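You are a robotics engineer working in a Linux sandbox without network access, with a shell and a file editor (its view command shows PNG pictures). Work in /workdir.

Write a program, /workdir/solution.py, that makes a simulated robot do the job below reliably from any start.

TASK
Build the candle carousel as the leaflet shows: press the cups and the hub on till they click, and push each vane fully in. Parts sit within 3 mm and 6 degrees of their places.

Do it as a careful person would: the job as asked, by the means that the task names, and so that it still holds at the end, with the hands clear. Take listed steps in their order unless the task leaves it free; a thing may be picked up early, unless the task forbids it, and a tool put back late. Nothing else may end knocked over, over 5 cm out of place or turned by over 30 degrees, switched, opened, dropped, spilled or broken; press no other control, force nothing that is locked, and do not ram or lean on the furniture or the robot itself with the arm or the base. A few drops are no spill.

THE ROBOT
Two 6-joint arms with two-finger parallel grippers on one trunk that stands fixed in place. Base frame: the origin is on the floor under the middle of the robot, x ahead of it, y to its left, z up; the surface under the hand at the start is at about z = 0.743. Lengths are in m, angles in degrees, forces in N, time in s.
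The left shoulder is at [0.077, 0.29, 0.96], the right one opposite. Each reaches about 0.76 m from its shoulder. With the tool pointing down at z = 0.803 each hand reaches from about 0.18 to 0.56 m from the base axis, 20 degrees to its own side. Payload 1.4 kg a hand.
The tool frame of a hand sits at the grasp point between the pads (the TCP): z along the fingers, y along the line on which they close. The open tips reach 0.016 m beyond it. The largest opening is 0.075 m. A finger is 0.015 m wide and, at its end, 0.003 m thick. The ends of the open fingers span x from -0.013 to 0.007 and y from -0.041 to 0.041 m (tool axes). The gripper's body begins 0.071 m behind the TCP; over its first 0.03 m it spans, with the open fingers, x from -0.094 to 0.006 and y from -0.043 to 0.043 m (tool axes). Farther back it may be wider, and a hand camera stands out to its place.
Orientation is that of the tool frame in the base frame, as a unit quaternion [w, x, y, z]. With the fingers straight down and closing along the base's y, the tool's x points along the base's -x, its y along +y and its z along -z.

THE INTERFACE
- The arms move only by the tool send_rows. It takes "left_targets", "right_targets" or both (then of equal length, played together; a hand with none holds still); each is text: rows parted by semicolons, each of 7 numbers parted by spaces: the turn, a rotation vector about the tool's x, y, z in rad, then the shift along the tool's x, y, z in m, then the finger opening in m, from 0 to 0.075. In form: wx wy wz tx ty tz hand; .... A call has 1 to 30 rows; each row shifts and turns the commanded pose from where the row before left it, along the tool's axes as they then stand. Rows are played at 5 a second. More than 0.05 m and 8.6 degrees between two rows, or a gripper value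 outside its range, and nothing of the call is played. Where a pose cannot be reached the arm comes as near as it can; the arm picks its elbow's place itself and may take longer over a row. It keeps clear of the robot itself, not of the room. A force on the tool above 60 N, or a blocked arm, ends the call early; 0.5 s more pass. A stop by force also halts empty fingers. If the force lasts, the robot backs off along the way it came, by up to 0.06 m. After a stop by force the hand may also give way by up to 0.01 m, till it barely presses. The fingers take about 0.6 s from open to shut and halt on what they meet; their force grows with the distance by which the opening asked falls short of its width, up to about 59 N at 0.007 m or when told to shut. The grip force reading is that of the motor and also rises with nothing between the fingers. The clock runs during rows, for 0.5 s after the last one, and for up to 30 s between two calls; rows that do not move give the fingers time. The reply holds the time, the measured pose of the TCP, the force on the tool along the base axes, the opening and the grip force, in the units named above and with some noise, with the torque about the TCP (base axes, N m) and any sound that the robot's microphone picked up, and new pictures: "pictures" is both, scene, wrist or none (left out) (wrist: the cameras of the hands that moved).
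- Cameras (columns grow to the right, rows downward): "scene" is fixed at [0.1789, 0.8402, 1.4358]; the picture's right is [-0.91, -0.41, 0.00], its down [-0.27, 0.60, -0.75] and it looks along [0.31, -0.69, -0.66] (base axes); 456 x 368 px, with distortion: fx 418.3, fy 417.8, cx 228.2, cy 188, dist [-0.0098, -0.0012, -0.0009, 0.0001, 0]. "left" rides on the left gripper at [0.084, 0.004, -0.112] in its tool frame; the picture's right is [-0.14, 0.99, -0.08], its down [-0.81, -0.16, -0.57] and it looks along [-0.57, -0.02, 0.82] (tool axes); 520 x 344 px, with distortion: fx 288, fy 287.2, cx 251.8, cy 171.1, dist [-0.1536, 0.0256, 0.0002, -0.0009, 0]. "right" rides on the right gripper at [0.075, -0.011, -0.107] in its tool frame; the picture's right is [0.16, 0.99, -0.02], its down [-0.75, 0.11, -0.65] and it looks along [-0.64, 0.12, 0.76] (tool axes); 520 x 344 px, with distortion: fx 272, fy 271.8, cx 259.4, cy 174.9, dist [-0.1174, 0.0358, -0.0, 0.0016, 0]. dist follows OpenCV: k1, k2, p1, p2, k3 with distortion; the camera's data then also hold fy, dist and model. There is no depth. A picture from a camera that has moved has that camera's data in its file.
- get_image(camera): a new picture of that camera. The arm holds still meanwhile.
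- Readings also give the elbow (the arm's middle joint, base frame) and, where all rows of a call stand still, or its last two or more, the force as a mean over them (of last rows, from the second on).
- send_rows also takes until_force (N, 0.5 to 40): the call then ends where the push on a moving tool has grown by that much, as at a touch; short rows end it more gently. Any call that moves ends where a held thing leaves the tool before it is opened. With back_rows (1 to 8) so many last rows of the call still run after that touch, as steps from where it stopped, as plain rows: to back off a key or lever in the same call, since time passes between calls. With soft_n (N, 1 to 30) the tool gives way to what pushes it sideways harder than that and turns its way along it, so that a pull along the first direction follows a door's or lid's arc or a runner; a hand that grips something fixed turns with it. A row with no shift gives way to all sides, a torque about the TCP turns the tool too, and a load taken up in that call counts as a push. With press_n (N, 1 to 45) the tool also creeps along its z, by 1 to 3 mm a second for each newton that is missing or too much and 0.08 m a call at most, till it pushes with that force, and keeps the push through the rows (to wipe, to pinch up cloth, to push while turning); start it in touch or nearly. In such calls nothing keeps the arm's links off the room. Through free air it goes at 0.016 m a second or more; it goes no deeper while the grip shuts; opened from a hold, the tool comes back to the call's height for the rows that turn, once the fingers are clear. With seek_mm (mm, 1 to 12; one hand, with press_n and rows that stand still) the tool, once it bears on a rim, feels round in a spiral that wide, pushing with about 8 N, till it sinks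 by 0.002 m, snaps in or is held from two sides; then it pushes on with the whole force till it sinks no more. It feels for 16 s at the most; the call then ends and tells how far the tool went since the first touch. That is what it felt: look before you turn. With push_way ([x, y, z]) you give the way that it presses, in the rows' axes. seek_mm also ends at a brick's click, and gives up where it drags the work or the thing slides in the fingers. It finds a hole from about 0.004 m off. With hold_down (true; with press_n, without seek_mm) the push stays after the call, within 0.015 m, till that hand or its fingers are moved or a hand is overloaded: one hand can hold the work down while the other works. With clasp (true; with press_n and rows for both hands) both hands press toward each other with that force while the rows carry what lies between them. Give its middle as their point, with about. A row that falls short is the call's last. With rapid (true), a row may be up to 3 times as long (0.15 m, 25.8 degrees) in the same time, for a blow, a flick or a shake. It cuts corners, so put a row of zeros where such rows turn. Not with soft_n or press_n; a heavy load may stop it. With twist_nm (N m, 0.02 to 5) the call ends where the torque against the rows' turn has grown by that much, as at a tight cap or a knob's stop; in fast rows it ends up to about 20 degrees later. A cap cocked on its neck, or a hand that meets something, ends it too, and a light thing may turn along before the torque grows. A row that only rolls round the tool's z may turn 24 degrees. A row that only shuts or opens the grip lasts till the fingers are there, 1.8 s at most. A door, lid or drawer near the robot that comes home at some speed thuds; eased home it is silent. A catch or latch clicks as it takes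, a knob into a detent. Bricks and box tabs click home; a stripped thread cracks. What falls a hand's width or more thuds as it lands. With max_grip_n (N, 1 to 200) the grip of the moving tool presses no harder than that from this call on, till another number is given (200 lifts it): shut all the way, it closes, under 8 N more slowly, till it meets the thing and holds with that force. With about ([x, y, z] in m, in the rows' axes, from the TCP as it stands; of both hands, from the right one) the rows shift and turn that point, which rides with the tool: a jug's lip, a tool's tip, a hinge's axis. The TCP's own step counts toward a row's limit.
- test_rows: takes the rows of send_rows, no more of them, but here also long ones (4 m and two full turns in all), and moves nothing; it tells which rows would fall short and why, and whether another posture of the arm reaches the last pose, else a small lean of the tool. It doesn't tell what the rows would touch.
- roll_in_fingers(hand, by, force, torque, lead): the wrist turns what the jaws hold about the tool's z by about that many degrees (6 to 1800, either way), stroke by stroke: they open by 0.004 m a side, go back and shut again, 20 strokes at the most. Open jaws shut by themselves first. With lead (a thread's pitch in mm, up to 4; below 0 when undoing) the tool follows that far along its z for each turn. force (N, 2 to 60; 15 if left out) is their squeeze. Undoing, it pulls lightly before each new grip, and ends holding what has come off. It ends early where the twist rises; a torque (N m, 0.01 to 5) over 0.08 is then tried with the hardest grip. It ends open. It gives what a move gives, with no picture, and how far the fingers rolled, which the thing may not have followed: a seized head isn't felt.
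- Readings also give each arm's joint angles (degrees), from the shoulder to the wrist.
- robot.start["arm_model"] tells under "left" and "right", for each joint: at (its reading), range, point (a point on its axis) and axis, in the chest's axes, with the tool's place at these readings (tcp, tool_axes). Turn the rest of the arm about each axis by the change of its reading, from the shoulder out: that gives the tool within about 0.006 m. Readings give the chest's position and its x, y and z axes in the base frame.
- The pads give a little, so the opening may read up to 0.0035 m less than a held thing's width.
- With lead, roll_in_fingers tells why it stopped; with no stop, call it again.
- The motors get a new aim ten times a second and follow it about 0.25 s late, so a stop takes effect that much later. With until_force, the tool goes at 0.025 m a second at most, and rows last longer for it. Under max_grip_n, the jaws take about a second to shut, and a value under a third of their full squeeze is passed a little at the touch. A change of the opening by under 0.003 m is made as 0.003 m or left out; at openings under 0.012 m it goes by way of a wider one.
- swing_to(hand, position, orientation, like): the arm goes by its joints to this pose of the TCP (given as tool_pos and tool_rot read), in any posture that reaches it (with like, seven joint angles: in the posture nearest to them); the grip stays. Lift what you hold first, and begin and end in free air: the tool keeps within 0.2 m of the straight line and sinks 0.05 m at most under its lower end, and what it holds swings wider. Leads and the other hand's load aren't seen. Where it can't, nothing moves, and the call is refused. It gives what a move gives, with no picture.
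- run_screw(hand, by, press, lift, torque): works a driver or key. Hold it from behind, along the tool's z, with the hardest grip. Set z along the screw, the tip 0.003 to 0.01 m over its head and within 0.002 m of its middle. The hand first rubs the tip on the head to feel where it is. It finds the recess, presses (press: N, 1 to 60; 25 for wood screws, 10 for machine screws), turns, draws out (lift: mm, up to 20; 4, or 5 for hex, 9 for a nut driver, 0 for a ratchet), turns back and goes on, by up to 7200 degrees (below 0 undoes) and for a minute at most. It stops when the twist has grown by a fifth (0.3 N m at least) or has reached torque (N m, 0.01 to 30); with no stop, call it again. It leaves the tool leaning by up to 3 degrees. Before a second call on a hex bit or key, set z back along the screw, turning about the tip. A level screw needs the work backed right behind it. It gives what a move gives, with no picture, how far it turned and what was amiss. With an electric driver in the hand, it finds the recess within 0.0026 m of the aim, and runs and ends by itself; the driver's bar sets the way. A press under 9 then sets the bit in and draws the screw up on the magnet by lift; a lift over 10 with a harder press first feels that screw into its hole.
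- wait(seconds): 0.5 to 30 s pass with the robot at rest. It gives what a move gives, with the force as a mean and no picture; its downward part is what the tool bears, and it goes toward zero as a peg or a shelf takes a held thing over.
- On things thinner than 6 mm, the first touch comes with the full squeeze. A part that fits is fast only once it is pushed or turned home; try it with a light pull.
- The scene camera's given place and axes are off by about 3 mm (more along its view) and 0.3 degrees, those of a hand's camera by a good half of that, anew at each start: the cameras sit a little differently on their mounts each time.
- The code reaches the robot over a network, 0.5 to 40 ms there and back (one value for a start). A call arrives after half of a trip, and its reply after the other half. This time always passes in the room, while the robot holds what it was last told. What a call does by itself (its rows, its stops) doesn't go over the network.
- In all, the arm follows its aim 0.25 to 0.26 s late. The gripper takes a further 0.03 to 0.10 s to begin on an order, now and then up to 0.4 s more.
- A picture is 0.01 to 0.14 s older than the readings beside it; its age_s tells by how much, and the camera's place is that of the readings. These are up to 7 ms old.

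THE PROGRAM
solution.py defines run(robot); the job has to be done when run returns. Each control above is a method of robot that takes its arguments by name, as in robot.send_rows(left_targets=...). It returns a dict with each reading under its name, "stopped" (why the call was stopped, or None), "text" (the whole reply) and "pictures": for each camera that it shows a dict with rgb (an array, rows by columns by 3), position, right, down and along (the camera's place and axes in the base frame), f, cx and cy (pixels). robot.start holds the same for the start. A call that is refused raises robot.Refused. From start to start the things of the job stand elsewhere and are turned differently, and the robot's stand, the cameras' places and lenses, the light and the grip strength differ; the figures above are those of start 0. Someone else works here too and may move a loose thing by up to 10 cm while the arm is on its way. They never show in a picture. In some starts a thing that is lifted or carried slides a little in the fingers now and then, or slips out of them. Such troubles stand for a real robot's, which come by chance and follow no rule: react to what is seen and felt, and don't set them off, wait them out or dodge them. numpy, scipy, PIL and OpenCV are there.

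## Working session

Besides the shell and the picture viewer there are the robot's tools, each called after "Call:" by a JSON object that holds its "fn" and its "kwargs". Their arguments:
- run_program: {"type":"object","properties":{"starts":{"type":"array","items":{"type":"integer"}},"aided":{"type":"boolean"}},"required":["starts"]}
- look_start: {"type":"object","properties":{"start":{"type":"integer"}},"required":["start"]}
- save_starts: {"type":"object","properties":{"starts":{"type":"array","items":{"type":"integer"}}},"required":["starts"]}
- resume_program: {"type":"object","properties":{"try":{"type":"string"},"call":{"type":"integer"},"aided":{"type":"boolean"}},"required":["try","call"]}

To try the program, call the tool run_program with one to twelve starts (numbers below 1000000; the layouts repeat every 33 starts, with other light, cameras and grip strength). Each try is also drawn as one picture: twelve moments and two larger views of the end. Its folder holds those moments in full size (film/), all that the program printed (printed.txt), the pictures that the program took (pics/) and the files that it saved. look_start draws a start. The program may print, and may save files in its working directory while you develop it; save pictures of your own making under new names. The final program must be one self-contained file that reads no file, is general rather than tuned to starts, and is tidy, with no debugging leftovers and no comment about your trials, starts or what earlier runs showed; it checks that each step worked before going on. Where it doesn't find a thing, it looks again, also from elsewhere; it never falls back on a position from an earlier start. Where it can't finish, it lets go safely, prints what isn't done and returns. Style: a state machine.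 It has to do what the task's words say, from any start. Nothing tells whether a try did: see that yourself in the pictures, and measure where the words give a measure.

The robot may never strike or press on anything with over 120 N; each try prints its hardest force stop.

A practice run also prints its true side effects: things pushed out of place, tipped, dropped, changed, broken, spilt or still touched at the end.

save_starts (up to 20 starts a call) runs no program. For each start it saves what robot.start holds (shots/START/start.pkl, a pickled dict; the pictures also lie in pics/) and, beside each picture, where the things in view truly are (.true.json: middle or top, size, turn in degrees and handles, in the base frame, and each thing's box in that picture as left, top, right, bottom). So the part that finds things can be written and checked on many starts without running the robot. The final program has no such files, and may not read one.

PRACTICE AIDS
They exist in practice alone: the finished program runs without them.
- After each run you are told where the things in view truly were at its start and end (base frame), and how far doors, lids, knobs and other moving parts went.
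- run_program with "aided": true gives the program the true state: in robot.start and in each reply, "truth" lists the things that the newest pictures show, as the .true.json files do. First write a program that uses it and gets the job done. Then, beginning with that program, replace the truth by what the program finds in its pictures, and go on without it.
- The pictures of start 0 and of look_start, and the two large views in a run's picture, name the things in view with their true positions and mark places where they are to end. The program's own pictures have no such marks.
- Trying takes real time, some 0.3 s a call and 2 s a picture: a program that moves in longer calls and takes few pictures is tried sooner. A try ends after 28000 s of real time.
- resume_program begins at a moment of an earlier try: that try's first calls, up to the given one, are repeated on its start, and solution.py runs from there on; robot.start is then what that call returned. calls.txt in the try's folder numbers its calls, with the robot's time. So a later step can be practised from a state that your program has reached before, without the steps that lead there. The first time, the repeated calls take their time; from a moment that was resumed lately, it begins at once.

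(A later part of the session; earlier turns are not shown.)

```bash
cd /workdir; cat src/f_find.py src/g_bench.py
```

```text
# ---------------------------------------------------------------------------
# Finding parts: pictures are laid onto levels above the table, where only
# the colours and edges that truly lie at that height agree between them.
# ---------------------------------------------------------------------------

CELL = 2 * MM
RAIL_HEIGHT = 14 * MM
RAILS = np.array([23, 83]) * MM


class Overview:
    def __init__(self, views, low=(0.14, -0.66), high=(0.86, 0.74)):
        self.views, self.low = views, np.array(low)
        self.coarse = np.ceil((np.array(high) - low) / (4 * CELL)).astype(int)
        self.levels = {}

    def level(self, height):
        """Edges (their direction doubled, as complex numbers), redness and greenness at a height."""
        if height not in self.levels:
            cells = (np.moveaxis(np.indices(self.coarse), 0, -1) * 4 + 1.5) * CELL + self.low
            points = np.dstack([cells, np.full(self.coarse, height)])
            sums, total = 0, 0.3
            for view in self.views:
                near = np.minimum(0.4 / length(points - view.eye), 1) ** 3 * unit(view.eye - points)[..., 2]
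                sight = cv2.resize(np.dstack([view.project(points), near]).astype(np.float32), None, fx=4, fy=4)
                colour = sample(view.colour, sight[..., :2])
                weight = sight[..., 2] * (sample(view.free, sight[..., :2]) > 7)
                down, across = np.gradient(colour, axis=(0, 1))
                edges = ((down + 1j * across) ** 2).sum(2)
                sums = sums + weight * np.array([edges / (abs(edges) + 60), np.clip(redness(colour) / 0.15 - 2.2, 0, 1),
                                                 np.clip(greenness(colour) / 0.1 - 0.5, 0, 1)])
                total = total + weight
            self.levels[height] = sums / total
        edges, red, green = self.levels[height]
        return edges, red.real, green.real

    def outline_votes(self, corners, height, blur=0.6):
        """How well a flat outline lies on edges, for each place of its origin."""
        half = int(length(corners).max() / CELL + 3 * blur) + 2
        kernel = np.zeros((2 * half + 1,) * 2, complex)
        for a, b in zip(corners, np.roll(corners, -1, 0)):
            cells = np.round(half - np.linspace(a, b, 100)[:, :2] / CELL).astype(int)
            np.add.at(kernel, tuple(cells.T), -np.exp(-2j * heading(b - a)) * length(b - a))
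        kernel = ndimage.gaussian_filter(kernel / abs(kernel).sum(), blur)
        return signal.fftconvolve(self.level(height)[0], kernel, "same").real

    def guesses(self, kind, floor, scale):
        """Poses in which a part of this kind may stand at this height, the likeliest first."""
        def circle(radius, height, blur=0.6):
            return self.outline_votes(turned((radius, 0)) * MM * scale, floor + height * MM * scale, blur)

        def colour(channel, *heights):
            votes = [ndimage.gaussian_filter(self.level(floor + height * MM * scale)[channel], 2.5) for height in heights]
            return np.min(votes, 0)

        yaws = None
        if kind == "vane":
            outline = np.array([(x, y, 0) for x, y in (TAB + BLADE)[::2] + (TAB + BLADE)[::-2]]) * MM * scale
            turns = np.arange(0, 360, 5) * DEG
            votes = np.array([self.outline_votes(carry(turn(EZ, a), outline), floor + 4 * MM, 0.9) for a in turns], np.float32)
            votes, yaws, floor = votes.max(0), turns[votes.argmax(0)], floor + 2 * MM
        else:
            votes = {"foot": lambda: np.max([circle(radius, 14, 1.5) for radius in range(102, 124, 3)], 0),
                     "cup": lambda: (circle(18, 14) + circle(10, 28)) / 2,
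                     "spindle": lambda: circle(62, 8),
                     "candle": lambda: colour(1, 14, 28, 42),
                     "fir": lambda: colour(2, 28, 42),
                     "hub": lambda: colour(1, 42) - 0.5 * colour(1, 8)}[kind]()
        peaks = np.argwhere((votes == ndimage.maximum_filter(votes, 15)) & (votes > 0.08))
        return [pose([*(self.low + peak * CELL), floor], EZ * (0 if yaws is None else yaws[tuple(peak)]))
                for peak in peaks[np.argsort(-votes[tuple(peaks.T)])]]


def find_turn(part, views, others=()):
    """Turn the foot, spindle or hub about its axis so that its studs, pegs or faces lie as the pictures show."""
    if part.kind == "hub":
        tries = [Part("hub", part.pose @ turn(EZ, a * DEG), part.scale) for a in (0, 15, 30, -15)]
        scores = [fit({hub: freedoms((2, 2, 1), (0, 0, 5))}, views, others)[0] for hub in tries]
        part.pose = tries[np.argmax(scores)].pose
    elif part.kind in ("foot", "spindle"):
        pins = (STUDS if part.kind == "foot" else PEGS) + (0, 0, 4)
        turns = np.arange(-180 / len(pins), 180 / len(pins)) * DEG
        points = part.point([carry(turn(EZ, a), pins * MM) for a in turns]).reshape(-1, 3)
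        votes = np.zeros(len(turns))
        for view in views:
            pixels = view.project(points)
            seen = sample(view.free, pixels) > 5
            for other in others:
                seen &= ~other.hides(points, view.eye)
            brass = np.where(seen, yellowness(sample(view.colour, pixels)), 1.0).reshape(len(turns), -1).T.ravel()
            brass = ndimage.white_tophat(brass, 15 if part.kind == "foot" else 25, mode="wrap")
            votes += (np.minimum(brass, 0.2).reshape(len(pins), -1).T * seen.reshape(len(turns), -1)).sum(1)
        part.pose = part.pose @ turn(EZ, turns[ndimage.gaussian_filter1d(votes, 1.5, mode="wrap").argmax()])


def likeness(kind, at, scale, views, others=()):
    """How well the pictures show a part of this kind in about this pose, from 0 to 1."""
    return fit({Part(kind, at, scale): freedoms((1, 1, 1), (1, 1, 1))}, views, others)[0]


def follow_turn(part, views, others):
    """Find the turn of a part that carries others; their places tell its like sides apart."""
    others = [other for other in others if other not in part.family()]
    find_turn(part, views, others)
    seats = [seat for seat in part.seats if len(FITTINGS[seat.kind].places) > 1]
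    taken = np.array([seat.part is not None for seat in seats])
    if 0 < taken.sum() < len(seats):
        shown = np.array([likeness(seat.kind, seat.pose, part.scale, views, [part, *others]) for seat in seats])
        merits = [np.roll(taken, k) @ np.maximum(shown, 0.3) + 0.15 * (k == 0) for k in range(len(seats))]
        part.pose = part.pose @ turn(EZ, np.argmax(merits) * 2 * np.pi / len(seats))


def nearest_views(views, place, count=7):
    seeing = [view for view in views if sample(view.free, view.project(place + ring([0, 2, 4], 0.01))).max() > 8]
    return sorted(seeing, key=lambda view: length(view.eye - place))[:count]


def overlap(part, others):
    tree = cKDTree(part.skin()[::5, :2])
    return any((tree.query(other.skin()[::9, :2], distance_upper_bound=3 * MM)[0] < 1).mean() > 0.3
               or (cKDTree(other.skin()[::3, :2]).query(part.middle()[:2])[0] < 4 * MM) for other in others)


def find_standing(kind, count, overview, floor, scale, known):
    """Up to count parts of a kind that stand at this height, apart from the known things."""
    found = []
    doubt = freedoms((6, 6, 7), growth=0.04) if scale is None else freedoms((2, 2, 1.5), (0, 0, 2 * (kind == "vane")))
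    guesses = (Part(kind, at, scale or 1.0) for at in overview.guesses(kind, floor, scale or 1.0))
    for part in itertools.islice((part for part in guesses if not overlap(part, known)), count + 4):
        views = nearest_views(overview.views, part.middle())
        if kind != "hub":
            fit({part: doubt}, views, known)
        find_turn(part, views, known)
        found.append((fit({part: freedoms((1, 1, 1), (0, 0, 2), 0.01 * (scale is None))}, views, known)[0], part))
    chosen = []
    for score, part in sorted(found, key=lambda pair: -pair[0]):
        if score > 0.42 and len(chosen) < count and not overlap(part, chosen):
            chosen.append(part)
    return chosen


# ---------------------------------------------------------------------------
# The bench: what is known of the scene, and moving and looking in it.
# ---------------------------------------------------------------------------

REST = np.array([20, -12, 10, 65, 0, 0]) * DEG
TOUR = np.array([(-30, -25, 35, 40, -10, 30), (-35, 5, 5, 70, -5, -10), (-45, 25, -5, 65, 10, 20), (-50, 30, -20, 76, 35, -70),
                 (-35, 5, 20, 65, 20, -70), (-30, -15, 20, 70, 25, -70), (0, -20, 30, 70, -35, -75), (0, 5, 0, 70, -10, 10),
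                 (-5, 0, 20, 75, 30, 35), (10, -20, 15, 75, 0, 55), (25, -20, 30, 65, -20, 75), (50, 10, 0, 70, -35, 50),
                 (40, 0, 5, 76, -25, -15), (30, -10, 45, 20, 10, -45)]) * DEG
GAZE = unit(np.array([-0.33, 0, 0.94]))
USUAL_TABLE = 0.743


def mirrored(arm, posture):
    return posture * np.where(np.array(JOINT_AXES) == 1, 1, SIDES[arm.side])


def grid(low, high, step):
    return combinations(*(np.arange(a, b + step / 2, step) for a, b in zip(low, high))).T


class Bench:
    def __init__(self, robot):
        self.arms = []
        self.arms += [Arm(robot, side, self.arms) for side in SIDES]
        self.parts, self.clutter = [], np.zeros((1, 3))
        self.table, self.scale = USUAL_TABLE + 0.09, None
        self.borders, self.rails = None, None
        self.random = np.random.default_rng(0)

    def all(self, kind):
        return [part for part in self.parts if part.kind == kind]

    def loose(self, *kinds):
        return [part for part in self.parts if part.kind in kinds and not part.seat]

    def free_seats(self, kind):
        return [seat for part in self.all("foot")[0].family() for seat in part.seats if seat.kind == kind and not seat.part]

    def undone(self):
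        """How many parts of each kind are still to be fitted, in the leaflet's order."""
        counts = {kind: fitting.count - len(self.all(kind)) + len(self.loose(kind)) for kind, fitting in FITTINGS.items()}
        return {kind: count for kind, count in counts.items() if count}

    def points(self, without=()):
        held = [arm.held for arm in self.arms]
        return np.concatenate([self.clutter] + [part.skin() for part in self.parts if part not in held and part not in without])

    def inside(self, places):
        """How far the places lie within the patch of table over which the kit was spread."""
        return -(places[..., :2] @ self.borders[:, :2].T + self.borders[:, 2]).max(-1)

    def space(self, arm, without=(), alone=False):
        return Space(arm, self.table - 3 * MM, self.points(without), mirrored(arm.other, REST) if alone else arm.other.posture)

    def go(self, arm, posture):
        arm.trim = np.zeros(6)
        arm.follow(self.space(arm).route(arm.posture, posture))

    def move(self, arm, goal):
        if not arm.reaches(goal, 0):
            raise Setback("a pose is out of reach")
        self.go(arm, arm.calibration.posture(goal)[0])

    def rest(self, arm):
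        if abs(arm.posture - mirrored(arm, REST)).max() > 3 * DEG:
            self.go(arm, mirrored(arm, REST))

    def viewpoint(self, arm, points, apart_from, distance, slope):
        """The best pose of the hand for seeing the points from another side than the given views do."""
        target = points.mean(0)
        yaws, pitches, extras = combinations(np.arange(-90, 91, 15) * DEG, np.arange(0, 61, 10) * DEG, (0, 0.04, 0.09, 0.16, 0.25, 0.36))
        poses = hand_pose(target, arm.bearing(target) + yaws, pitches) @ pose(-arm.lens - np.outer(distance + extras, GAZE))
        sights = poses[:, :3, :3] @ GAZE
        costs = 4 * extras + 0.6 * abs(np.arcsin(-sights[:, 2]) - slope) + 0.05 * abs(yaws) + 99 * ~arm.reaches(poses, 4 * DEG)
        costs += np.max([(sights @ unit(target - view.eye)) ** 2 for view in apart_from] or [0], 0)
        space, best, least = self.space(arm), None, 99
        for cost, T in zip(np.sort(costs), poses[np.argsort(costs)]):
            if cost < least and space.gap(T) > 20 * MM:
                eye = carry(T, arm.lens)
                cost += 2 * np.any([thing.hides(points, eye) for thing in self.parts + [arm.other]], 0).mean()
                if cost < least:
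                    best, least = T, cost
        return best

    def look_at(self, arm, points, apart_from=(), distance=0.25, slope=50 * DEG):
        """A list with a view of the points, or an empty one if the arm can get none."""
        at = self.viewpoint(arm, np.atleast_2d(points), apart_from, distance, slope)
        if at is None:
            return []
        self.move(arm, at)
        return [arm.look()]

    def tour(self, wander):
        """Views of the whole table from many postures of both arms."""
        views = []
        for arm in self.arms:
            self.rest(arm.other)
            arm.opening = WIDE_OPEN
            for posture in TOUR[::int(SIDES[arm.side])]:
                self.go(arm, mirrored(arm, posture) + wander * self.random.uniform(-1, 1, 6) * (1, 0, 0, 0.5, 1, 2))
                views.append(arm.look())
        return views

    def take_stock(self, overview):
        """Add the parts that the overview shows and that are not known yet."""
        if not self.all("foot"):
            self.parts += find_standing("foot", 1, overview, self.table if self.scale else USUAL_TABLE, self.scale, self.parts)
        if self.all("foot") and not self.scale:
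            self.table, self.scale = self.all("foot")[0].place[2], self.all("foot")[0].scale
        for kind in ("spindle", "candle", "fir", "hub", "vane", "cup"):
            wanted = FITTINGS[kind].count - len(self.all(kind))
            if self.scale and wanted:
                floor = self.table + RAIL_HEIGHT * self.scale * (kind == "vane")
                self.parts += find_standing(kind, wanted, overview, floor, self.scale, self.parts)

    def map_surroundings(self, marks):
        """Note the patch of table in use, the vanes' ribbed rest, and the marks seen on other things."""
        kit = np.concatenate([part.skin()[::3] for part in self.parts])
        self.borders = ConvexHull(kit[:, :2]).equations
        marks = marks[(marks[:, 2] > self.table) & (cKDTree(kit[:, :2]).query(marks[:, :2])[0] > 20 * MM)]
        marks = marks[(cKDTree(marks).query(marks, 3)[0][:, 2] < 40 * MM) & (self.inside(marks) < 0) & (marks[:, 0] > 0.2)]
        clouds = [self.clutter, marks]
        vanes = self.all("vane")
        if vanes:
            frame = pose(self.table * EZ, EZ * heading(np.mean([vane.pose[:3, 0] for vane in vanes], 0)))
            tabs = carry(inverse(frame), [vane.place for vane in vanes])[:, :2]
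            low, high = tabs.min(0) - (0.01, 0.04), tabs.max(0) + (0.1 * self.scale + 0.015, 0.04)
            ribs = itertools.product(np.add.outer(tabs[:, 0], RAILS * self.scale).ravel(), np.arange(low[1], high[1], 3 * MM))
            clouds += [carry(frame, grid([*low, MM], [*high, MM], 10 * MM)), carry(frame, [(x, y, RAIL_HEIGHT) for x, y in ribs])]
            self.rails = frame, tabs[:, 1].min(), tabs[:, 1].max()
        self.clutter = np.concatenate(clouds)

    def confirm(self, part, views, doubt):
        """Refine the part's pose. Tells whether the newest view shows it there."""
        others = [thing for thing in self.parts + self.arms if thing is not part]
        tilt = 2 * (tilt_of(part.pose) > 10 * DEG)
        yaw = max(tilt, 0.7 * doubt * (part.kind not in ("cup", "candle", "fir")))
        fit({part: freedoms((doubt, doubt, 1.5), (tilt, tilt, yaw))}, views, others)
        return likeness(part.kind, part.pose, part.scale, views[-1:], others) > 0.33
```

```bash
cd /workdir; cat src/h_jobs.py
```

```text
# ---------------------------------------------------------------------------
# Choosing the next job. Costs are rough measures of risk; 1 is about one more grip.
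# ---------------------------------------------------------------------------

Grip = namedtuple("Grip", "tool width cost")
Job = namedtuple("Job", "manner arm part grip goal")

# For each round part: the fingertips' height and reach past the axis, the width there (all in mm), and a cost.
GRIP_PLACES = {
    "foot": [(32, 6, 5.4, 0)],
    "cup": [(17, 2, 23, 0)],
    "candle": [(26, 7, 18, 0), (48, 3, 18, 0.6)],
    "spindle": [(130, 8, 18, 0)],
    "fir": [(9, 3, 29, 0), (26.5, 3, 24.2, 1.5), (39.5, 3, 17, 2.0)],
    "hub": [(31.5, 3, 22, 0)],
}
PITCHES = np.array([-55, -40, -25, 5, 13, 21, 29, 37, 45, 52, 58, 63, 68]) * DEG
SPINS = turn(EZ, np.arange(24) * 15 * DEG)
BACK = pose(-45 * MM * EZ)
FINGER_ROOM = 18 * MM
HOVER = 32 * MM
FIRM_PUSH = 46
NEVER = 99.0
REGRIP = 2.5


def grips_of(kind, scale):
    """The ways to hold a part, as poses of the tool in the part's frame."""
    if kind == "vane":
        return [Grip(hand_pose((53 * scale * MM, 0, -below * MM), np.pi, lean * DEG) @ pose(-FINGER_TIP[0]), 30 * scale * MM,
                     abs(lean - 20) / 40 + (below < 5)) for below, lean in ((6, 10), (6, 20), (6, 30), (2, 8))]
    return [Grip(hand_pose(EZ * (height * scale + past * np.cos(pitch) + 4 * abs(np.sin(pitch))) * MM, 0, pitch)
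                 @ pose((-3 * MM, 0, (past - 16) * MM)), width * scale * MM, cost + abs(pitch - 30 * DEG) / (100 * DEG))
            for height, past, width, cost in GRIP_PLACES[kind] for pitch in PITCHES]


def hooks_of(scale, side):
    """The ways to set the fingertips behind one long edge of a vane: both side by side, or shut and sideways."""
    hooks = []
    for pitch, roll in itertools.product(np.arange(20, 61, 5) * DEG, (0, -90 * DEG, 90 * DEG)):
        edge = pose(np.array((57, 15.7 * side, 0)) * scale * MM, EZ * side * 102.3 * DEG)
        tip = hand_pose(np.array((7 * np.tan(pitch) + (9 if roll else 5), 0, -5)) * MM, 0, pitch) @ pose(-FINGER_TIP[0])
        hooks.append(Grip(edge @ tip @ (pose(4.5 * MM * EX, EZ * roll) @ pose(-MM * EX) if roll else np.eye(4)),
                          (0 if roll else 24 * MM) - FINGER_ROOM, pitch + abs(roll)))
    return hooks


def easiest(space, tools, costs, way_out, pressing=False, limit=NEVER):
    """Of tool poses to work in, come to and leave again: the cost and the number of the best."""
    arm = space.arm
    postures, margins = zip(*(arm.calibration.posture(poses) for poses in (tools, tools @ BACK, pose(way_out) @ tools)))
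    postures, margin = np.array(postures), np.min(margins, 0)
    costs = costs + (postures[0, :, 4:] ** 2) @ (0.5, 0.1) + np.clip(1 - margin / (10 * DEG), 0, 1) + NEVER * (margin < 1.5 * DEG)
    if pressing:
        costs = costs + (np.maximum(FIRM_PUSH - arm.lasting_push(postures[0]), 0) / 12) ** 2
    least, best = NEVER, 0
    for number in np.argsort(costs):
        if costs[number] >= min(least, limit):
            break
        gap = space.gaps(postures[:, number], 10 * MM).min()
        cost = costs[number] + (10 * MM - gap) / (4 * MM) + NEVER * (gap < 2 * MM)
        if pressing and cost < least:
            posture = postures[0, number]
            cost += 3 * (not space.allows(posture - arm.calibration.values[0] + np.outer((10, 22, 34, FIRM_PUSH), arm.bend(posture))))
        if cost < least:
            least, best = cost, number
    return least, best


def spins_of(kind):
    return SPINS[:1] if kind == "vane" else SPINS


def seating(space, seat, grips, limit=NEVER):
    """The best of the grips for bringing a part onto a seat: cost, grip, and the part's turn on the seat."""
    grips, spins = [grip for grip in grips if grip.cost < NEVER] or grips, spins_of(seat.kind)
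    tools = np.concatenate([seat.pose @ spins @ grip.tool for grip in grips])
    cost, number = easiest(space.load(max(grip.width for grip in grips) + FINGER_ROOM), tools,
                           np.repeat([grip.cost for grip in grips], len(spins)), seat.outward * (seat.depth + HOVER),
                           bool(seat.base) and FITTINGS[seat.kind].clicks, limit)
    return cost, grips[number // len(spins)], spins[number % len(spins)]


def cheapest(options):
    cost, choice = min(options, key=lambda option: option[0], default=(NEVER, None))
    return choice if cost < NEVER else None


class Planner:
    def __init__(self, bench):
        self.bench, self.site, self.whim = bench, None, 0.0

    def varied(self, grips):
        """After setbacks the costs are shaken, so that the same thing is not tried again and again."""
        return [grip._replace(cost=grip.cost + self.whim * self.bench.random.random()) for grip in grips]

    def pickings(self, arm, part, at=None, without=()):
        """Each grip, turned round the part as suits the arm best, with the cost of taking the part that way."""
        space, spins, found = self.bench.space(arm, [part, *without], True), spins_of(part.kind), []
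        for grip in self.varied(grips_of(part.kind, part.scale)):
            tools = (part.pose if at is None else at) @ spins @ grip.tool
            cost, number = easiest(space.load(grip.width + FINGER_ROOM), tools, grip.cost, 20 * MM * EZ)
            found.append(Grip(spins[number] @ grip.tool, grip.width, cost))
        return found

    def choose_site(self):
        """Where the foot should stand: near both arms, clear of the vanes, with few parts in its way there."""
        bench, foot = self.bench, self.bench.all("foot")[0]
        small = bench.loose("cup", "candle", "spindle", "fir", "hub")
        sites = np.r_[[foot.place[:2]], grid((0.36, -0.25), (0.7, 0.2), 0.01)]
        paths = np.linspace(foot.place[:2], sites, 12)
        fixed = cKDTree(bench.points([*foot.family(), *small])[:, :2]).query(paths)[0]
        costs = NEVER * ((bench.inside(sites) < 0.07) | (fixed.min(0) < min(0.125 * bench.scale, fixed[0, 0] - MM)))
        costs += 0.7 * (length(sites - sites[0]) > 0) + length(sites - sites[0])
        costs += sum(self.obstructs(part, paths) for part in small)
        reaches = np.array([length(sites - shoulder(side)[:2]) for side in SIDES])
        costs += (np.maximum(reaches.min(0) - 0.45, 0) / 0.03) ** 2 + ((np.maximum(reaches - 0.52, 0) / 0.06) ** 2).sum(0)
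        for vane in bench.loose("vane"):
            costs += (np.maximum(0.3 - length(sites - vane.middle()[:2]), 0) / 0.04) ** 2
        return sites[costs.argmin()]

    def obstructs(self, part, paths):
        """For each path of the foot, whether it comes closer to the part than is safe."""
        gaps = cKDTree(part.skin()[::4, :2]).query(paths)[0] - 0.112 * self.bench.scale
        return gaps.min(0) < np.minimum(10 * MM, gaps[0] - MM)

    def spots(self, part, near):
        """Free places on the table for a part, with costs; those at a handy distance from the given arms are cheap."""
        bench = self.bench
        places = grid((0.26, -0.5), (0.66, 0.5), 0.01)
        radius = length(SKINS[part.kind][:, :2]).max() * part.scale
        room = cKDTree(bench.points([part])[::3, :2]).query(places)[0] - radius
        lane = np.linspace(bench.all("foot")[0].place[:2], self.site, 12)
        room = np.minimum(room, cKDTree(lane).query(places)[0] - 0.125 * bench.scale - radius)
        costs = np.maximum(0.06 - room, 0) / 0.03 + NEVER * ((room < 0.015) | (bench.inside(places) < radius))
        costs += sum((abs(length(places - shoulder(arm.side)[:2]) - 0.42) / 0.12) ** 2 for arm in near)
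        found = []
        while costs.min() < NEVER and len(found) < 8:
            place = places[costs.argmin()]
            found.append((costs.min(), Seat(part.kind, None, pose([*place, bench.table]))))
            costs = costs + NEVER * (length(places - place) < 0.05)
        return found

    def shift(self, part, taker=None):
        """Jobs, with costs, that stand the part on a free spot, which the taker reaches if there is one."""
        for arm in self.bench.arms:
            grips = self.pickings(arm, part)
            if min(grip.cost for grip in grips) < NEVER:
                space = self.bench.space(arm, [part], True)
                for extra, spot in self.spots(part, {arm, taker or arm}):
                    cost, grip, _ = seating(space, spot, grips)
                    if cost < NEVER:
                        again = min(grip.cost for grip in self.pickings(taker or arm, part, spot.pose))
                        yield cost + extra + (again if again < REGRIP - 1 else NEVER), Job("carry", arm, part, grip, spot)

    def unblock(self, part):
        """Jobs that take away a neighbour which keeps the hands from the part."""
        for other in self.bench.loose("cup", "candle", "spindle", "fir", "hub"):
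            if other is not part and length(other.place - part.place) < 0.25:
                if min(grip.cost for arm in self.bench.arms for grip in self.pickings(arm, part, without=[other])) < NEVER:
                    yield from self.shift(other)

    def slide(self, part, goal, manner="slide", grips=None):
        """Jobs that move the part to the goal without lifting it."""
        path, spins = line(part.pose, goal, 0.03), spins_of(part.kind)
        for arm in self.bench.arms:
            start, way = (self.bench.space(arm, without, True) for without in ([part], part.family()))
            for grip in self.varied(grips or grips_of(part.kind, part.scale)):
                tools = path[:, None] @ spins @ grip.tool
                postures, margins = (np.array(column) for column in zip(*map(arm.calibration.posture, tools)))
                costs = grip.cost + postures[-1, :, 4:] ** 2 @ (0.5, 0.1) + NEVER * (margins.min(0) < 3 * DEG)
                costs += NEVER * ~arm.reaches(tools[-1] @ BACK)
                for number in np.flatnonzero(costs < NEVER):
                    costs[number] += NEVER * (way.load(grip.width + FINGER_ROOM).gaps(postures[1:, number], 6 * MM).min() < 4 * MM)
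                cost, number = easiest(start.load(grip.width + FINGER_ROOM), tools[0], costs, 0 * EZ)
                yield cost, Job(manner, arm, part, grip._replace(tool=spins[number] @ grip.tool), goal)

    def spin(self, part, angle):
        """Jobs that turn the part by the angle, or by as much of it as one grip can."""
        angle /= np.ceil(abs(angle) / (91 * DEG))
        for share in (1, 0.5):
            for cost, job in self.slide(part, part.pose @ turn(EZ, share * angle)):
                yield cost / share + 1 / share, job

    def rake(self, vane, arm):
        """Jobs that draw a vane along the rails to where the arm can take it."""
        frame, first, last = self.bench.rails
        toward = np.sign((shoulder(arm.side) - vane.place) @ frame[:3, 1])
        now = carry(inverse(frame), vane.place)[1]
        others = cKDTree(np.concatenate([part.skin()[::3] for part in self.bench.parts if part is not vane]))
        hooks = hooks_of(vane.scale, -toward * np.sign(vane.pose[:3, 1] @ frame[:3, 1]))
        for stroke in np.arange(0.02, toward * ((last if toward > 0 else first) - now) + 0.005, 0.01):
            goal = nudged(vane.pose, toward * stroke * frame[:3, 1])
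            if others.query(vane.skin()[::5] + goal[:3, 3] - vane.place)[0].min() < 10 * MM:
                break
            again = min(REGRIP + 0.5, *(grip.cost for grip in self.pickings(arm, vane, goal)))
            for cost, job in self.slide(vane, goal, "rake", [hook for hook in hooks if hook.width > 0 or stroke < 0.055]):
                yield cost + 2 * again - 2 * stroke, job

    def fetch(self, parts, arm):
        """Jobs that bring one of the parts to where the arm can take it well."""
        jobs = [option for part in parts for option in (self.rake if part.kind == "vane" else self.shift)(part, arm)]
        return jobs if cheapest(jobs) else [option for part in parts for option in self.unblock(part)]

    def options(self, kind, parts):
        """Costs of the ways to fit one of these parts, each with a function that gives its first job."""
        bench, seats, found = self.bench, self.bench.free_seats(kind), []
        handy = [grip._replace(cost=grip.cost + REGRIP) for grip in grips_of(kind, bench.scale)]
        within_reach = {}
        for arm in bench.arms:
            space, within_reach[arm] = bench.space(arm, (), True), handy
            for part in parts:
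                grips = self.pickings(arm, part)
                within_reach[arm] = [min(pair, key=lambda grip: grip.cost) for pair in zip(grips, within_reach[arm])]
                for seat in seats:
                    cost, grip, _ = seating(space, seat, grips)
                    found.append((cost, lambda job=Job("carry", arm, part, grip, seat): job))
            found.append((min(seating(space, seat, handy)[0] for seat in seats), lambda arm=arm: cheapest(self.fetch(parts, arm))))
        if FITTINGS[kind].count > 1 and min(cost for cost, _ in found) > 1.3:
            table = bench.all("foot")[0] if kind == "candle" else seats[0].base
            start = table.pose
            for angle, arm in itertools.product(np.outer(np.arange(15, 181, 15), (DEG, -DEG)).ravel(), bench.arms):
                effort = 1 + abs(angle) / (180 * DEG)
                limit = min(cost for cost, _ in found) - effort
                if limit > 0:
                    table.pose = start @ turn(EZ, angle)
                    space = bench.space(arm, (), True)
                    cost = min(seating(space, seat, within_reach[arm], limit)[0] for seat in seats)
                    found.append((effort + cost, lambda angle=angle: cheapest(self.spin(table, angle))))
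            table.pose = start
        return found

    def next_job(self, kind):
        bench, foot = self.bench, self.bench.all("foot")[0]
        if self.site is None:
            self.site = self.choose_site()
        if not foot.riders() and length(self.site - foot.place[:2]) > 15 * MM:
            lane = np.linspace(foot.place[:2], self.site, 12)
            blocking = [part for part in bench.loose("cup", "candle", "spindle", "fir", "hub") if self.obstructs(part, lane)]
            moves = [option for part in blocking for option in self.shift(part)]
            job = cheapest(moves if blocking else self.slide(foot, nudged(foot.pose, [*(self.site - foot.place[:2]), 0])))
            if job:
                return job
        self.site = foot.place[:2]
        groups = [bench.loose(kind)]
        if kind == "vane":
            # The row beside the carousel goes first, before fitted vanes hang over it.
            gaps = [abs((vane.middle() - foot.place) @ bench.rails[0][:3, 0]) for vane in groups[0]]
            groups.insert(0, [vane for vane, gap in zip(groups[0], gaps) if gap < min(gaps) + 0.06])
        plans = (plan for parts in groups for cost, plan in sorted(self.options(kind, parts), key=lambda option: option[0]) if cost < NEVER)
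        return next(filter(None, (plan() for plan in plans)), None)
```

```bash
cd /workdir; cat src/i_task.py dev/hook.py
```

```text
# ---------------------------------------------------------------------------
# The state machine. Each state is a method that returns the next state.
# ---------------------------------------------------------------------------

PATIENCE = 10
MOST_JOBS = 90


class Builder:
    def __init__(self, robot):
        self.bench = Bench(robot)
        self.planner = Planner(self.bench)
        self.job, self.arm, self.part = None, None, None
        self.seat, self.spin, self.watched = None, None, []
        self.setbacks, self.jobs, self.misses, self.tours = 0, 0, 0, 0
        self.last_seen = None

    def run(self):
        state = self.survey
        while state:
            try:
                state = state()
            except Setback as setback:
                print(f"Setback in '{state.__name__}': {setback}")
                self.setbacks += 1
                state = None if state == self.finish else self.recover if self.setbacks < PATIENCE else self.finish
        undone = ", ".join(f"{count} x {kind}" for kind, count in self.bench.undone().items())
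        print(f"Not done. Still to be fitted: {undone}." if undone else "The carousel is built.")

    # Looking and choosing

    def survey(self):
        bench = self.bench
        views = bench.tour(8 * DEG * (self.tours > 0))
        self.tours += 1
        marks, misfit = calibrate(views, [arm.calibration for arm in bench.arms])
        if misfit > 2:
            raise Setback("the pictures do not agree")
        bench.take_stock(Overview(views))
        if not bench.all("foot"):
            raise Setback("the foot is not to be seen")
        if bench.rails is None:
            bench.map_surroundings(marks)
        return self.choose

    def search(self):
        bench, views = self.bench, []
        known, place = len(bench.parts), np.array([*self.last_seen[:2], bench.table])
        self.last_seen = None
        for arm in sorted(bench.arms, key=lambda arm: length(place - shoulder(arm.side))):
            bench.rest(arm.other)
            arm.opening = WIDE_OPEN
            for _ in range(3):
                views += bench.look_at(arm, place, views, 0.3, 60 * DEG)
            bench.take_stock(Overview(views, place[:2] - 0.2, place[:2] + 0.2))
            if len(bench.parts) > known:
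                return self.choose
        return self.survey

    def choose(self):
        bench = self.bench
        kind = next(iter(bench.undone()), None)
        self.jobs += 1
        if kind is None or self.jobs > MOST_JOBS:
            return self.finish
        if not bench.loose(kind):
            raise Setback(f"no loose {kind} is to be seen")
        self.planner.whim = min(0.3 * self.setbacks, 1.0)
        self.job = self.planner.next_job(kind)
        if self.job is None:
            self.lose(bench.loose(kind)[0])
            raise Setback(f"no way to fit a {kind}")
        self.arm, self.part, self.misses, self.watched = self.job.arm, self.job.part, 0, []
        self.seat = self.job.goal if self.job.manner == "carry" else None
        return self.approach

    def lose(self, part):
        self.last_seen = part.middle()
        self.bench.parts.remove(part)

    # Taking a part

    def approach(self):
        bench, arm, part, grip = self.bench, self.arm, self.part, self.job.grip

        def confirm(doubt):
            if not bench.confirm(part, views, doubt):
                if not part.seat and not part.riders():
                    self.lose(part)
                raise Setback(f"the {part.kind} is not where it was")

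        bench.rest(arm.other)
        arm.opening = min(grip.width + FINGER_ROOM, WIDE_OPEN)
        views = bench.look_at(arm, (part.pose @ grip.tool)[:3, 3], distance=0.22)
        if views:
            confirm(4)
        bench.move(arm, part.pose @ grip.tool @ BACK)
        views.append(arm.look())
        confirm(3)
        arm.glide(part.pose @ grip.tool @ between(np.eye(4), BACK, 0.4))
        views.append(arm.look())
        confirm(2)
        arm.settle(part.pose @ grip.tool)
        return self.slide if self.job.manner == "rake" else self.grasp

    def grasp(self):
        arm, part = self.arm, self.part
        arm.fingers(0)
        if not -5.5 * MM < arm.width - self.job.grip.width < 4 * MM:
            raise Setback(f"the fingers did not close on the {part.kind} as they should")
        arm.held, arm.hold = part, inverse(arm.tool) @ part.pose
        return self.lift if self.job.manner == "carry" else self.slide

    def slide(self):
        arm, hold = self.arm, inverse(self.part.pose) @ self.arm.tool
        arm.follow(arm.calibration.posture(line(self.part.pose, self.job.goal, 7 * MM) @ hold)[0])
        arm.settle(self.job.goal @ hold, 2 * MM, 3)
        self.part.pose = self.job.goal
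        return self.release

    def lift(self):
        arm, space = self.arm, self.bench.space(self.arm)
        inward = unit((shoulder(arm.side) - arm.tool[:3, 3]) * (1, 1, 0))
        arm.glide(nudged(arm.tool, 20 * MM * EZ), 6 * MM)
        for up, back in ((0.07, 0), (0.07, 0.03), (0.04, 0), (0.04, 0.03)):
            higher = nudged(arm.tool, up * EZ + back * inward)
            if space.gap(*line(arm.tool, higher, 0.02)) > 5 * MM:
                arm.glide(higher)
                break
        self.check_hold([arm.look()])
        return self.carry

    def check_hold(self, views):
        """See how the part sits in the fingers; it may have slid or turned between the pads."""
        arm, part = self.arm, self.part
        if arm.width < 0.3 * self.job.grip.width:
            raise Setback(f"the {part.kind} has left the fingers")
        trials = []
        for shift, doubt in ((0, 2), (0, 6), (-18, 6), (-36, 6)):
            trial = Part(part.kind, nudged(part.pose, shift * MM * EZ), part.scale)
            ways = freedoms((doubt, 1.5, doubt), (1.5, doubt, 1.5), axes=arm.tool[:3, :3])
            score = fit({trial: ways}, views, [thing for thing in self.bench.parts + self.bench.arms if thing is not part])[0]
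            trials.append((0.04 * len(trials) - score, trial))
        part.pose = cheapest(trials).pose
        arm.hold = inverse(arm.tool) @ part.pose

    # Fitting it

    def over_seat(self, out):
        """The tool's pose with the part this far out of its seat."""
        return nudged(self.seat.pose @ self.spin, out * self.seat.outward) @ inverse(self.arm.hold)

    def way_left(self):
        return (self.part.place - self.seat.pose[:3, 3]) @ self.seat.outward

    def carry(self):
        bench, arm, part = self.bench, self.arm, self.part
        bench.rest(arm.other)
        space, grips = bench.space(arm), [self.job.grip._replace(tool=inverse(arm.hold), cost=0)]
        cost, _, self.spin = seating(space, self.seat, grips)
        if cost >= NEVER or self.misses > 3:
            ways = [(extra, spot, *seating(space, spot, grips)) for extra, spot in self.planner.spots(part, [arm])]
            self.seat, self.spin = cheapest((extra + cost, (spot, spin)) for extra, spot, cost, _, spin in ways) or (None, None)
            if not self.seat:
                raise Setback(f"no place for the {part.kind}")
        bench.move(arm, self.over_seat(self.seat.depth + HOVER))
        return self.sight if self.seat.base else self.set_down

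    def set_down(self):
        self.check_hold([self.arm.look()])
        self.arm.settle(self.over_seat(10 * MM), 2 * MM)
        self.arm.glide(self.over_seat(-3 * MM), 2 * MM)
        return self.release

    def sight(self):
        bench, arm, base = self.bench, self.arm, self.seat.base
        views = [arm.look()]
        mouth = self.seat.mouth + 3 * MM * self.seat.outward + ring(range(6), 6 * MM)
        watching = bench.look_at(arm.other, mouth, views + self.watched[-1:], 0.17, 25 * DEG)
        self.watched += watching
        views += watching
        self.check_hold(views)
        others = [thing for thing in bench.parts + bench.arms if thing is not base]
        if base.kind in ("spindle", "hub"):
            follow_turn(base, views, others)
        if fit({base: freedoms((3, 3, 2), (0, 0, 2))}, views, others, 1.5 * MM)[0] < 0.3:
            raise Setback(f"the {base.kind} is not where it was")
        return self.align

    def measure(self, doubt):
        """Fit the part and its base to the pictures of both hands. Tells how well the part shows."""
        arm, part = self.arm, self.part
        views = [arm.look()] + ([arm.other.look()] if self.watched else [])
        ways = {self.seat.base: freedoms((doubt, doubt, 1), (0, 0, doubt)), part: freedoms([doubt] * 3, [doubt] * 3)}
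        score = fit(ways, views, self.bench.parts + self.bench.arms, 1.5 * MM)[1]
        arm.hold = inverse(arm.tool) @ part.pose
        return score

    def align(self):
        for clearance in (12, 5, 4, 4):
            self.arm.settle(self.over_seat(self.seat.depth + clearance * MM))
            expected = self.part.place - self.seat.mouth
            self.measure(1.5)
            if clearance < 10 and length(self.part.place - self.seat.mouth - expected) < 1.2 * MM:
                break
        self.arm.settle(self.over_seat(self.seat.depth + 3 * MM), 0.6 * MM)
        return self.insert_vane if self.part.kind == "vane" else self.insert

    def insert(self):
        out = self.seat.depth + 3 * MM
        while out > 0 and self.way_left() < out + 3 * MM:
            out -= 2 * MM if out > self.seat.depth - 4 * MM else min(6 * MM, out)
            self.arm.glide(self.over_seat(out), 2 * MM)
        return self.press

    def press(self):
        arm, clicks = self.arm, FITTINGS[self.part.kind].clicks
        lasting, arm.sounds = arm.lasting_push(arm.posture), ""

        def home():
            return "snap" in arm.sounds or "click" in arm.sounds if clicks else self.way_left() < 2.5 * MM

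        for force in (5, 12, 20, 28, 35, 42, 48, 54) if clicks else (4, 7):
            steady, before = min(force, lasting), np.inf
            while self.way_left() < before - 3 * MM:
                arm.push(self.over_seat(max(self.way_left() + GIVE * steady, 0)), [steady] * 3)
                before = self.way_left() if before < np.inf or force > 7 else self.seat.depth + 3 * MM
                at = self.over_seat(max(self.way_left() + GIVE * steady, 0))
                if not home():
                    peak = [(steady + force) / 2, force, force, (steady + force) / 2]
                    arm.push(at, [steady] * 4 + peak + [steady] * 2, 0.3 if force > 7 else 0.15)
                    arm.push(at, [steady] * 2)
                if home():
                    break
            if home():
                break
        seated = home()
        arm.ease()
        return self.release if seated else self.back_out

    def insert_vane(self):
        for out in (self.seat.depth - 7 * MM, -3 * MM):
            self.arm.glide(self.over_seat(out), 1.5 * MM)
            self.measure(3)
            if self.way_left() > out + 5 * MM:
                return self.back_out
        self.arm.glide(self.over_seat(self.way_left() + MM))
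        return self.release

    def back_out(self):
        print(f"The {self.part.kind} did not go home; trying again.")
        self.misses += 1
        self.arm.glide(nudged(self.arm.tool, (self.seat.depth + HOVER - self.way_left()) * self.seat.outward), 4 * MM)
        return self.sight if self.misses < 4 else self.carry

    def release(self):
        self.let_go(self.arm)
        return self.inspect if self.seat and self.seat.base else self.review

    def let_go(self, arm):
        arm.held = None
        if arm.opening == 0:
            arm.fingers(arm.width + 14 * MM * (arm.width > 2 * MM))
        for share in (1, 0.6, 0.3):
            away = arm.tool @ between(np.eye(4), BACK, share)
            if arm.reaches(away, 0):
                arm.glide(away, 6 * MM)
                return

    # Checking

    def review(self):
        """See where a part has come to stand that was set down, slid or turned."""
        bench, arm, part = self.bench, self.arm, self.part
        if self.seat:
            part.pose = self.seat.pose @ self.spin
        arm.opening = WIDE_OPEN if self.job.manner == "rake" else arm.opening
        views = [arm.look()]
        views += bench.look_at(arm, part.middle(), views, 0.22, 35 * DEG)
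        follow_turn(part, views, bench.parts)
        if not bench.confirm(part, views, 4) and not part.seat and not part.riders():
            self.lose(part)
            raise Setback(f"the {part.kind} is not where it was put")
        return self.choose

    def inspect(self):
        part, seat = self.part, self.seat
        part.pose = seat.pose @ self.spin
        if self.measure(2) < 0.3:
            self.lose(part)
            raise Setback(f"the {part.kind} did not stay in its place")
        part.seat, seat.part, part.pose = seat, part, seat.pose @ self.spin
        self.setbacks = 0
        print(f"A {part.kind} is fitted.")
        return self.choose

    # Setbacks and the end

    def recover(self):
        bench = self.bench
        for arm in bench.arms:
            arm.relax()
            if arm.held and arm.width < 0.3 * self.job.grip.width:
                self.lose(arm.held)
                arm.held = None
        if self.arm and self.arm.held and self.seat:
            self.misses += 1
            near = length(self.part.place - self.seat.mouth) < self.seat.depth + 10 * MM
            return self.back_out if near and self.seat.base else self.lift
        if self.arm:
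            self.let_go(self.arm)
            self.arm = None
        if self.last_seen is not None:
            return self.search
        kind = next(iter(bench.undone()), None)
        return self.choose if bench.all("foot") and bench.loose(kind) else self.survey

    def finish(self):
        for arm in self.bench.arms:
            arm.relax()
            if arm.opening == 0:
                self.let_go(arm)
        for arm in self.bench.arms:
            self.bench.rest(arm)


def run(robot):
    Builder(robot).run()


import pickle, time, sys, traceback
np.set_printoptions(precision=1, suppress=True, linewidth=200)
OUT = open('dev.txt', 'w'); VF = open('views.pkl', 'wb'); NOW = dict(t=0, calls=0, views=0)
def say(*a): _print(*a, file=OUT, flush=True)
_print = print
def print(*a): _print(*a); say('##', *a)
def snapshot(B): return [(p.kind, p.pose, p.scale, p.seat and (B.parts.index(p.seat.base), p.seat.base.seats.index(p.seat))) for p in B.parts]
_look = Arm.look
def look(self):
    v = _look(self); v.number = NOW['views']; NOW['views'] += 1; NOW['calls'] += 1
    d = {k: x for k, x in v.__dict__.items() if k not in ('colour', 'free', 'calibration', 'rgb')}; d['side'] = self.side; d['parts'] = snapshot(NOW['B'].bench)
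    d['other'] = (self.other.tool, self.other.width); pickle.dump(d, VF); VF.flush(); return v
Arm.look = look
_call = Arm._call
def call(self, name, **a):
    r = _call(self, name, **a); NOW['t'] = r['time_s']; NOW['calls'] += 1
    odd = {k: v for k, v in r.items() if k not in self.robot.start and 'mean' not in k and 'allow' not in k and k not in ('truth', 'stops so far')}
    if odd: say('   !!', r['time_s'], odd)
    return r
Arm._call = call
_fit = fit
def fit(doubts, views, *a, **k):
    who = sys._getframe(1).f_code.co_name; before = [p.pose for p in doubts]; s = _fit(doubts, views, *a, **k)
    if who in ('confirm', 'measure', 'sight', 'check_hold') or sys._getframe(2).f_code.co_name == 'confirm':
        say('      fit', who, [v.number for v in views], *['%s %.2f %s %s' % (p.kind, x, (p.pose - b)[:3, 3] * 1000, rotvec_of(p.pose @ inverse(b)) / DEG) for p, b, x in zip(doubts, before, s)])
    return s
_push = Arm.push
def push(self, at, forces, rocking=0.0):
    _push(self, at, forces, rocking); say('      push %.0f %.1f left %.1f' % (max(forces), rocking, NOW['B'].way_left() * 1000), self.force)
Arm.push = push
_follow_turn = follow_turn
def follow_turn(part, views, others):
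    b = part.pose; _follow_turn(part, views, others)
    if part.seats: say('      turn', part.kind, '%.1f' % (rotvec_of(part.pose @ inverse(b))[2] / DEG))
def wrap_state(name):
    f = getattr(Builder, name)
    def g(self):
        NOW['B'] = self; B = self.bench
        if name == 'choose':
            pickle.dump(dict(parts=snapshot(B), cals={a.side: a.calibration.values for a in B.arms}, site=self.planner.site, **{k: getattr(B, k) for k in ('clutter', 'table', 'scale', 'borders', 'rails')}), open('state_%d.pkl' % NOW['calls'], 'wb'))
        n = f(self); x = ''
        if name == 'choose' and n == self.approach:
            j = self.job; T = j.part.pose @ j.grip.tool; G = j.goal.pose if j.manner == 'carry' else j.goal
            x = 'JOB %s %s %s %s -> %s%s pitch %.0f cost %.1f' % (j.manner, j.arm.side, j.part.kind, j.part.place * 1000, G[:3, 3] * 1000, ' turn %.0f' % (rotvec_of(G @ inverse(j.part.pose))[2] / DEG) if j.manner == 'slide' else '', np.arccos(-T[2, 2]) / DEG, j.grip.cost)
        elif name == 'grasp': x = 'width %.1f of %.1f' % (self.arm.width * 1000, self.job.grip.width * 1000)
        elif name == 'approach': x = 'miss %s' % ((inverse(self.part.pose @ self.job.grip.tool) @ self.arm.tool)[:3, 3] * 1000)
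        elif name == 'lift': D = self.arm.hold @ self.job.grip.tool; x = 'hold %s %s' % ((carry(D, PINCH) - PINCH) * 1000, rotvec_of(D) / DEG)
        elif name in ('sight', 'align', 'insert', 'press', 'insert_vane'): x = rel(self)
        say(('' if name == 'choose' else '  ') + name, 't%.0f c%d' % (NOW['t'], NOW['calls']), x); return n
    g.__name__ = name; setattr(Builder, name, g)
def rel(b):
    S = b.seat.pose @ b.spin; D = inverse(S) @ b.part.pose; R = np.eye(3) if b.part.kind == 'vane' else S[:3, :3]
    return 'rel %s %s' % (R @ D[:3, 3] * 1000, R @ rotvec_of(D) / DEG)
_measure = Builder.measure
def measure(self, *a): s = _measure(self, *a); say('    seen', rel(self)); return s
Builder.measure = measure
for name in 'survey search choose approach grasp slide lift carry set_down sight align insert press insert_vane back_out release review inspect recover finish audit'.split():
    if hasattr(Builder, name): wrap_state(name)
def resume(robot, path):
    S = pickle.load(open('/workdir/runs/' + path, 'rb')); robot.start['pictures'] = {s: robot.get_image(camera=s)['pictures'][s] for s in SIDES}; b = NOW['B'] = Builder(robot); B = b.bench
    for A in B.arms: A.calibration.adopt(S['cals'][A.side]); A.opening = A.width
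    B.parts = [Part(*p[:3]) for p in S['parts']]; b.planner.site = S['site']; b.tours = 1
    for p, q in zip(B.parts, S['parts']):
        if q[3]: p.seat = B.parts[q[3][0]].seats[q[3][1]]; p.seat.part = p
    for k in ('clutter', 'table', 'scale', 'borders', 'rails'): setattr(B, k, S[k])
    survey = b.survey
    def first(): b.survey = survey; return b.choose
    b.survey = first; return b
```

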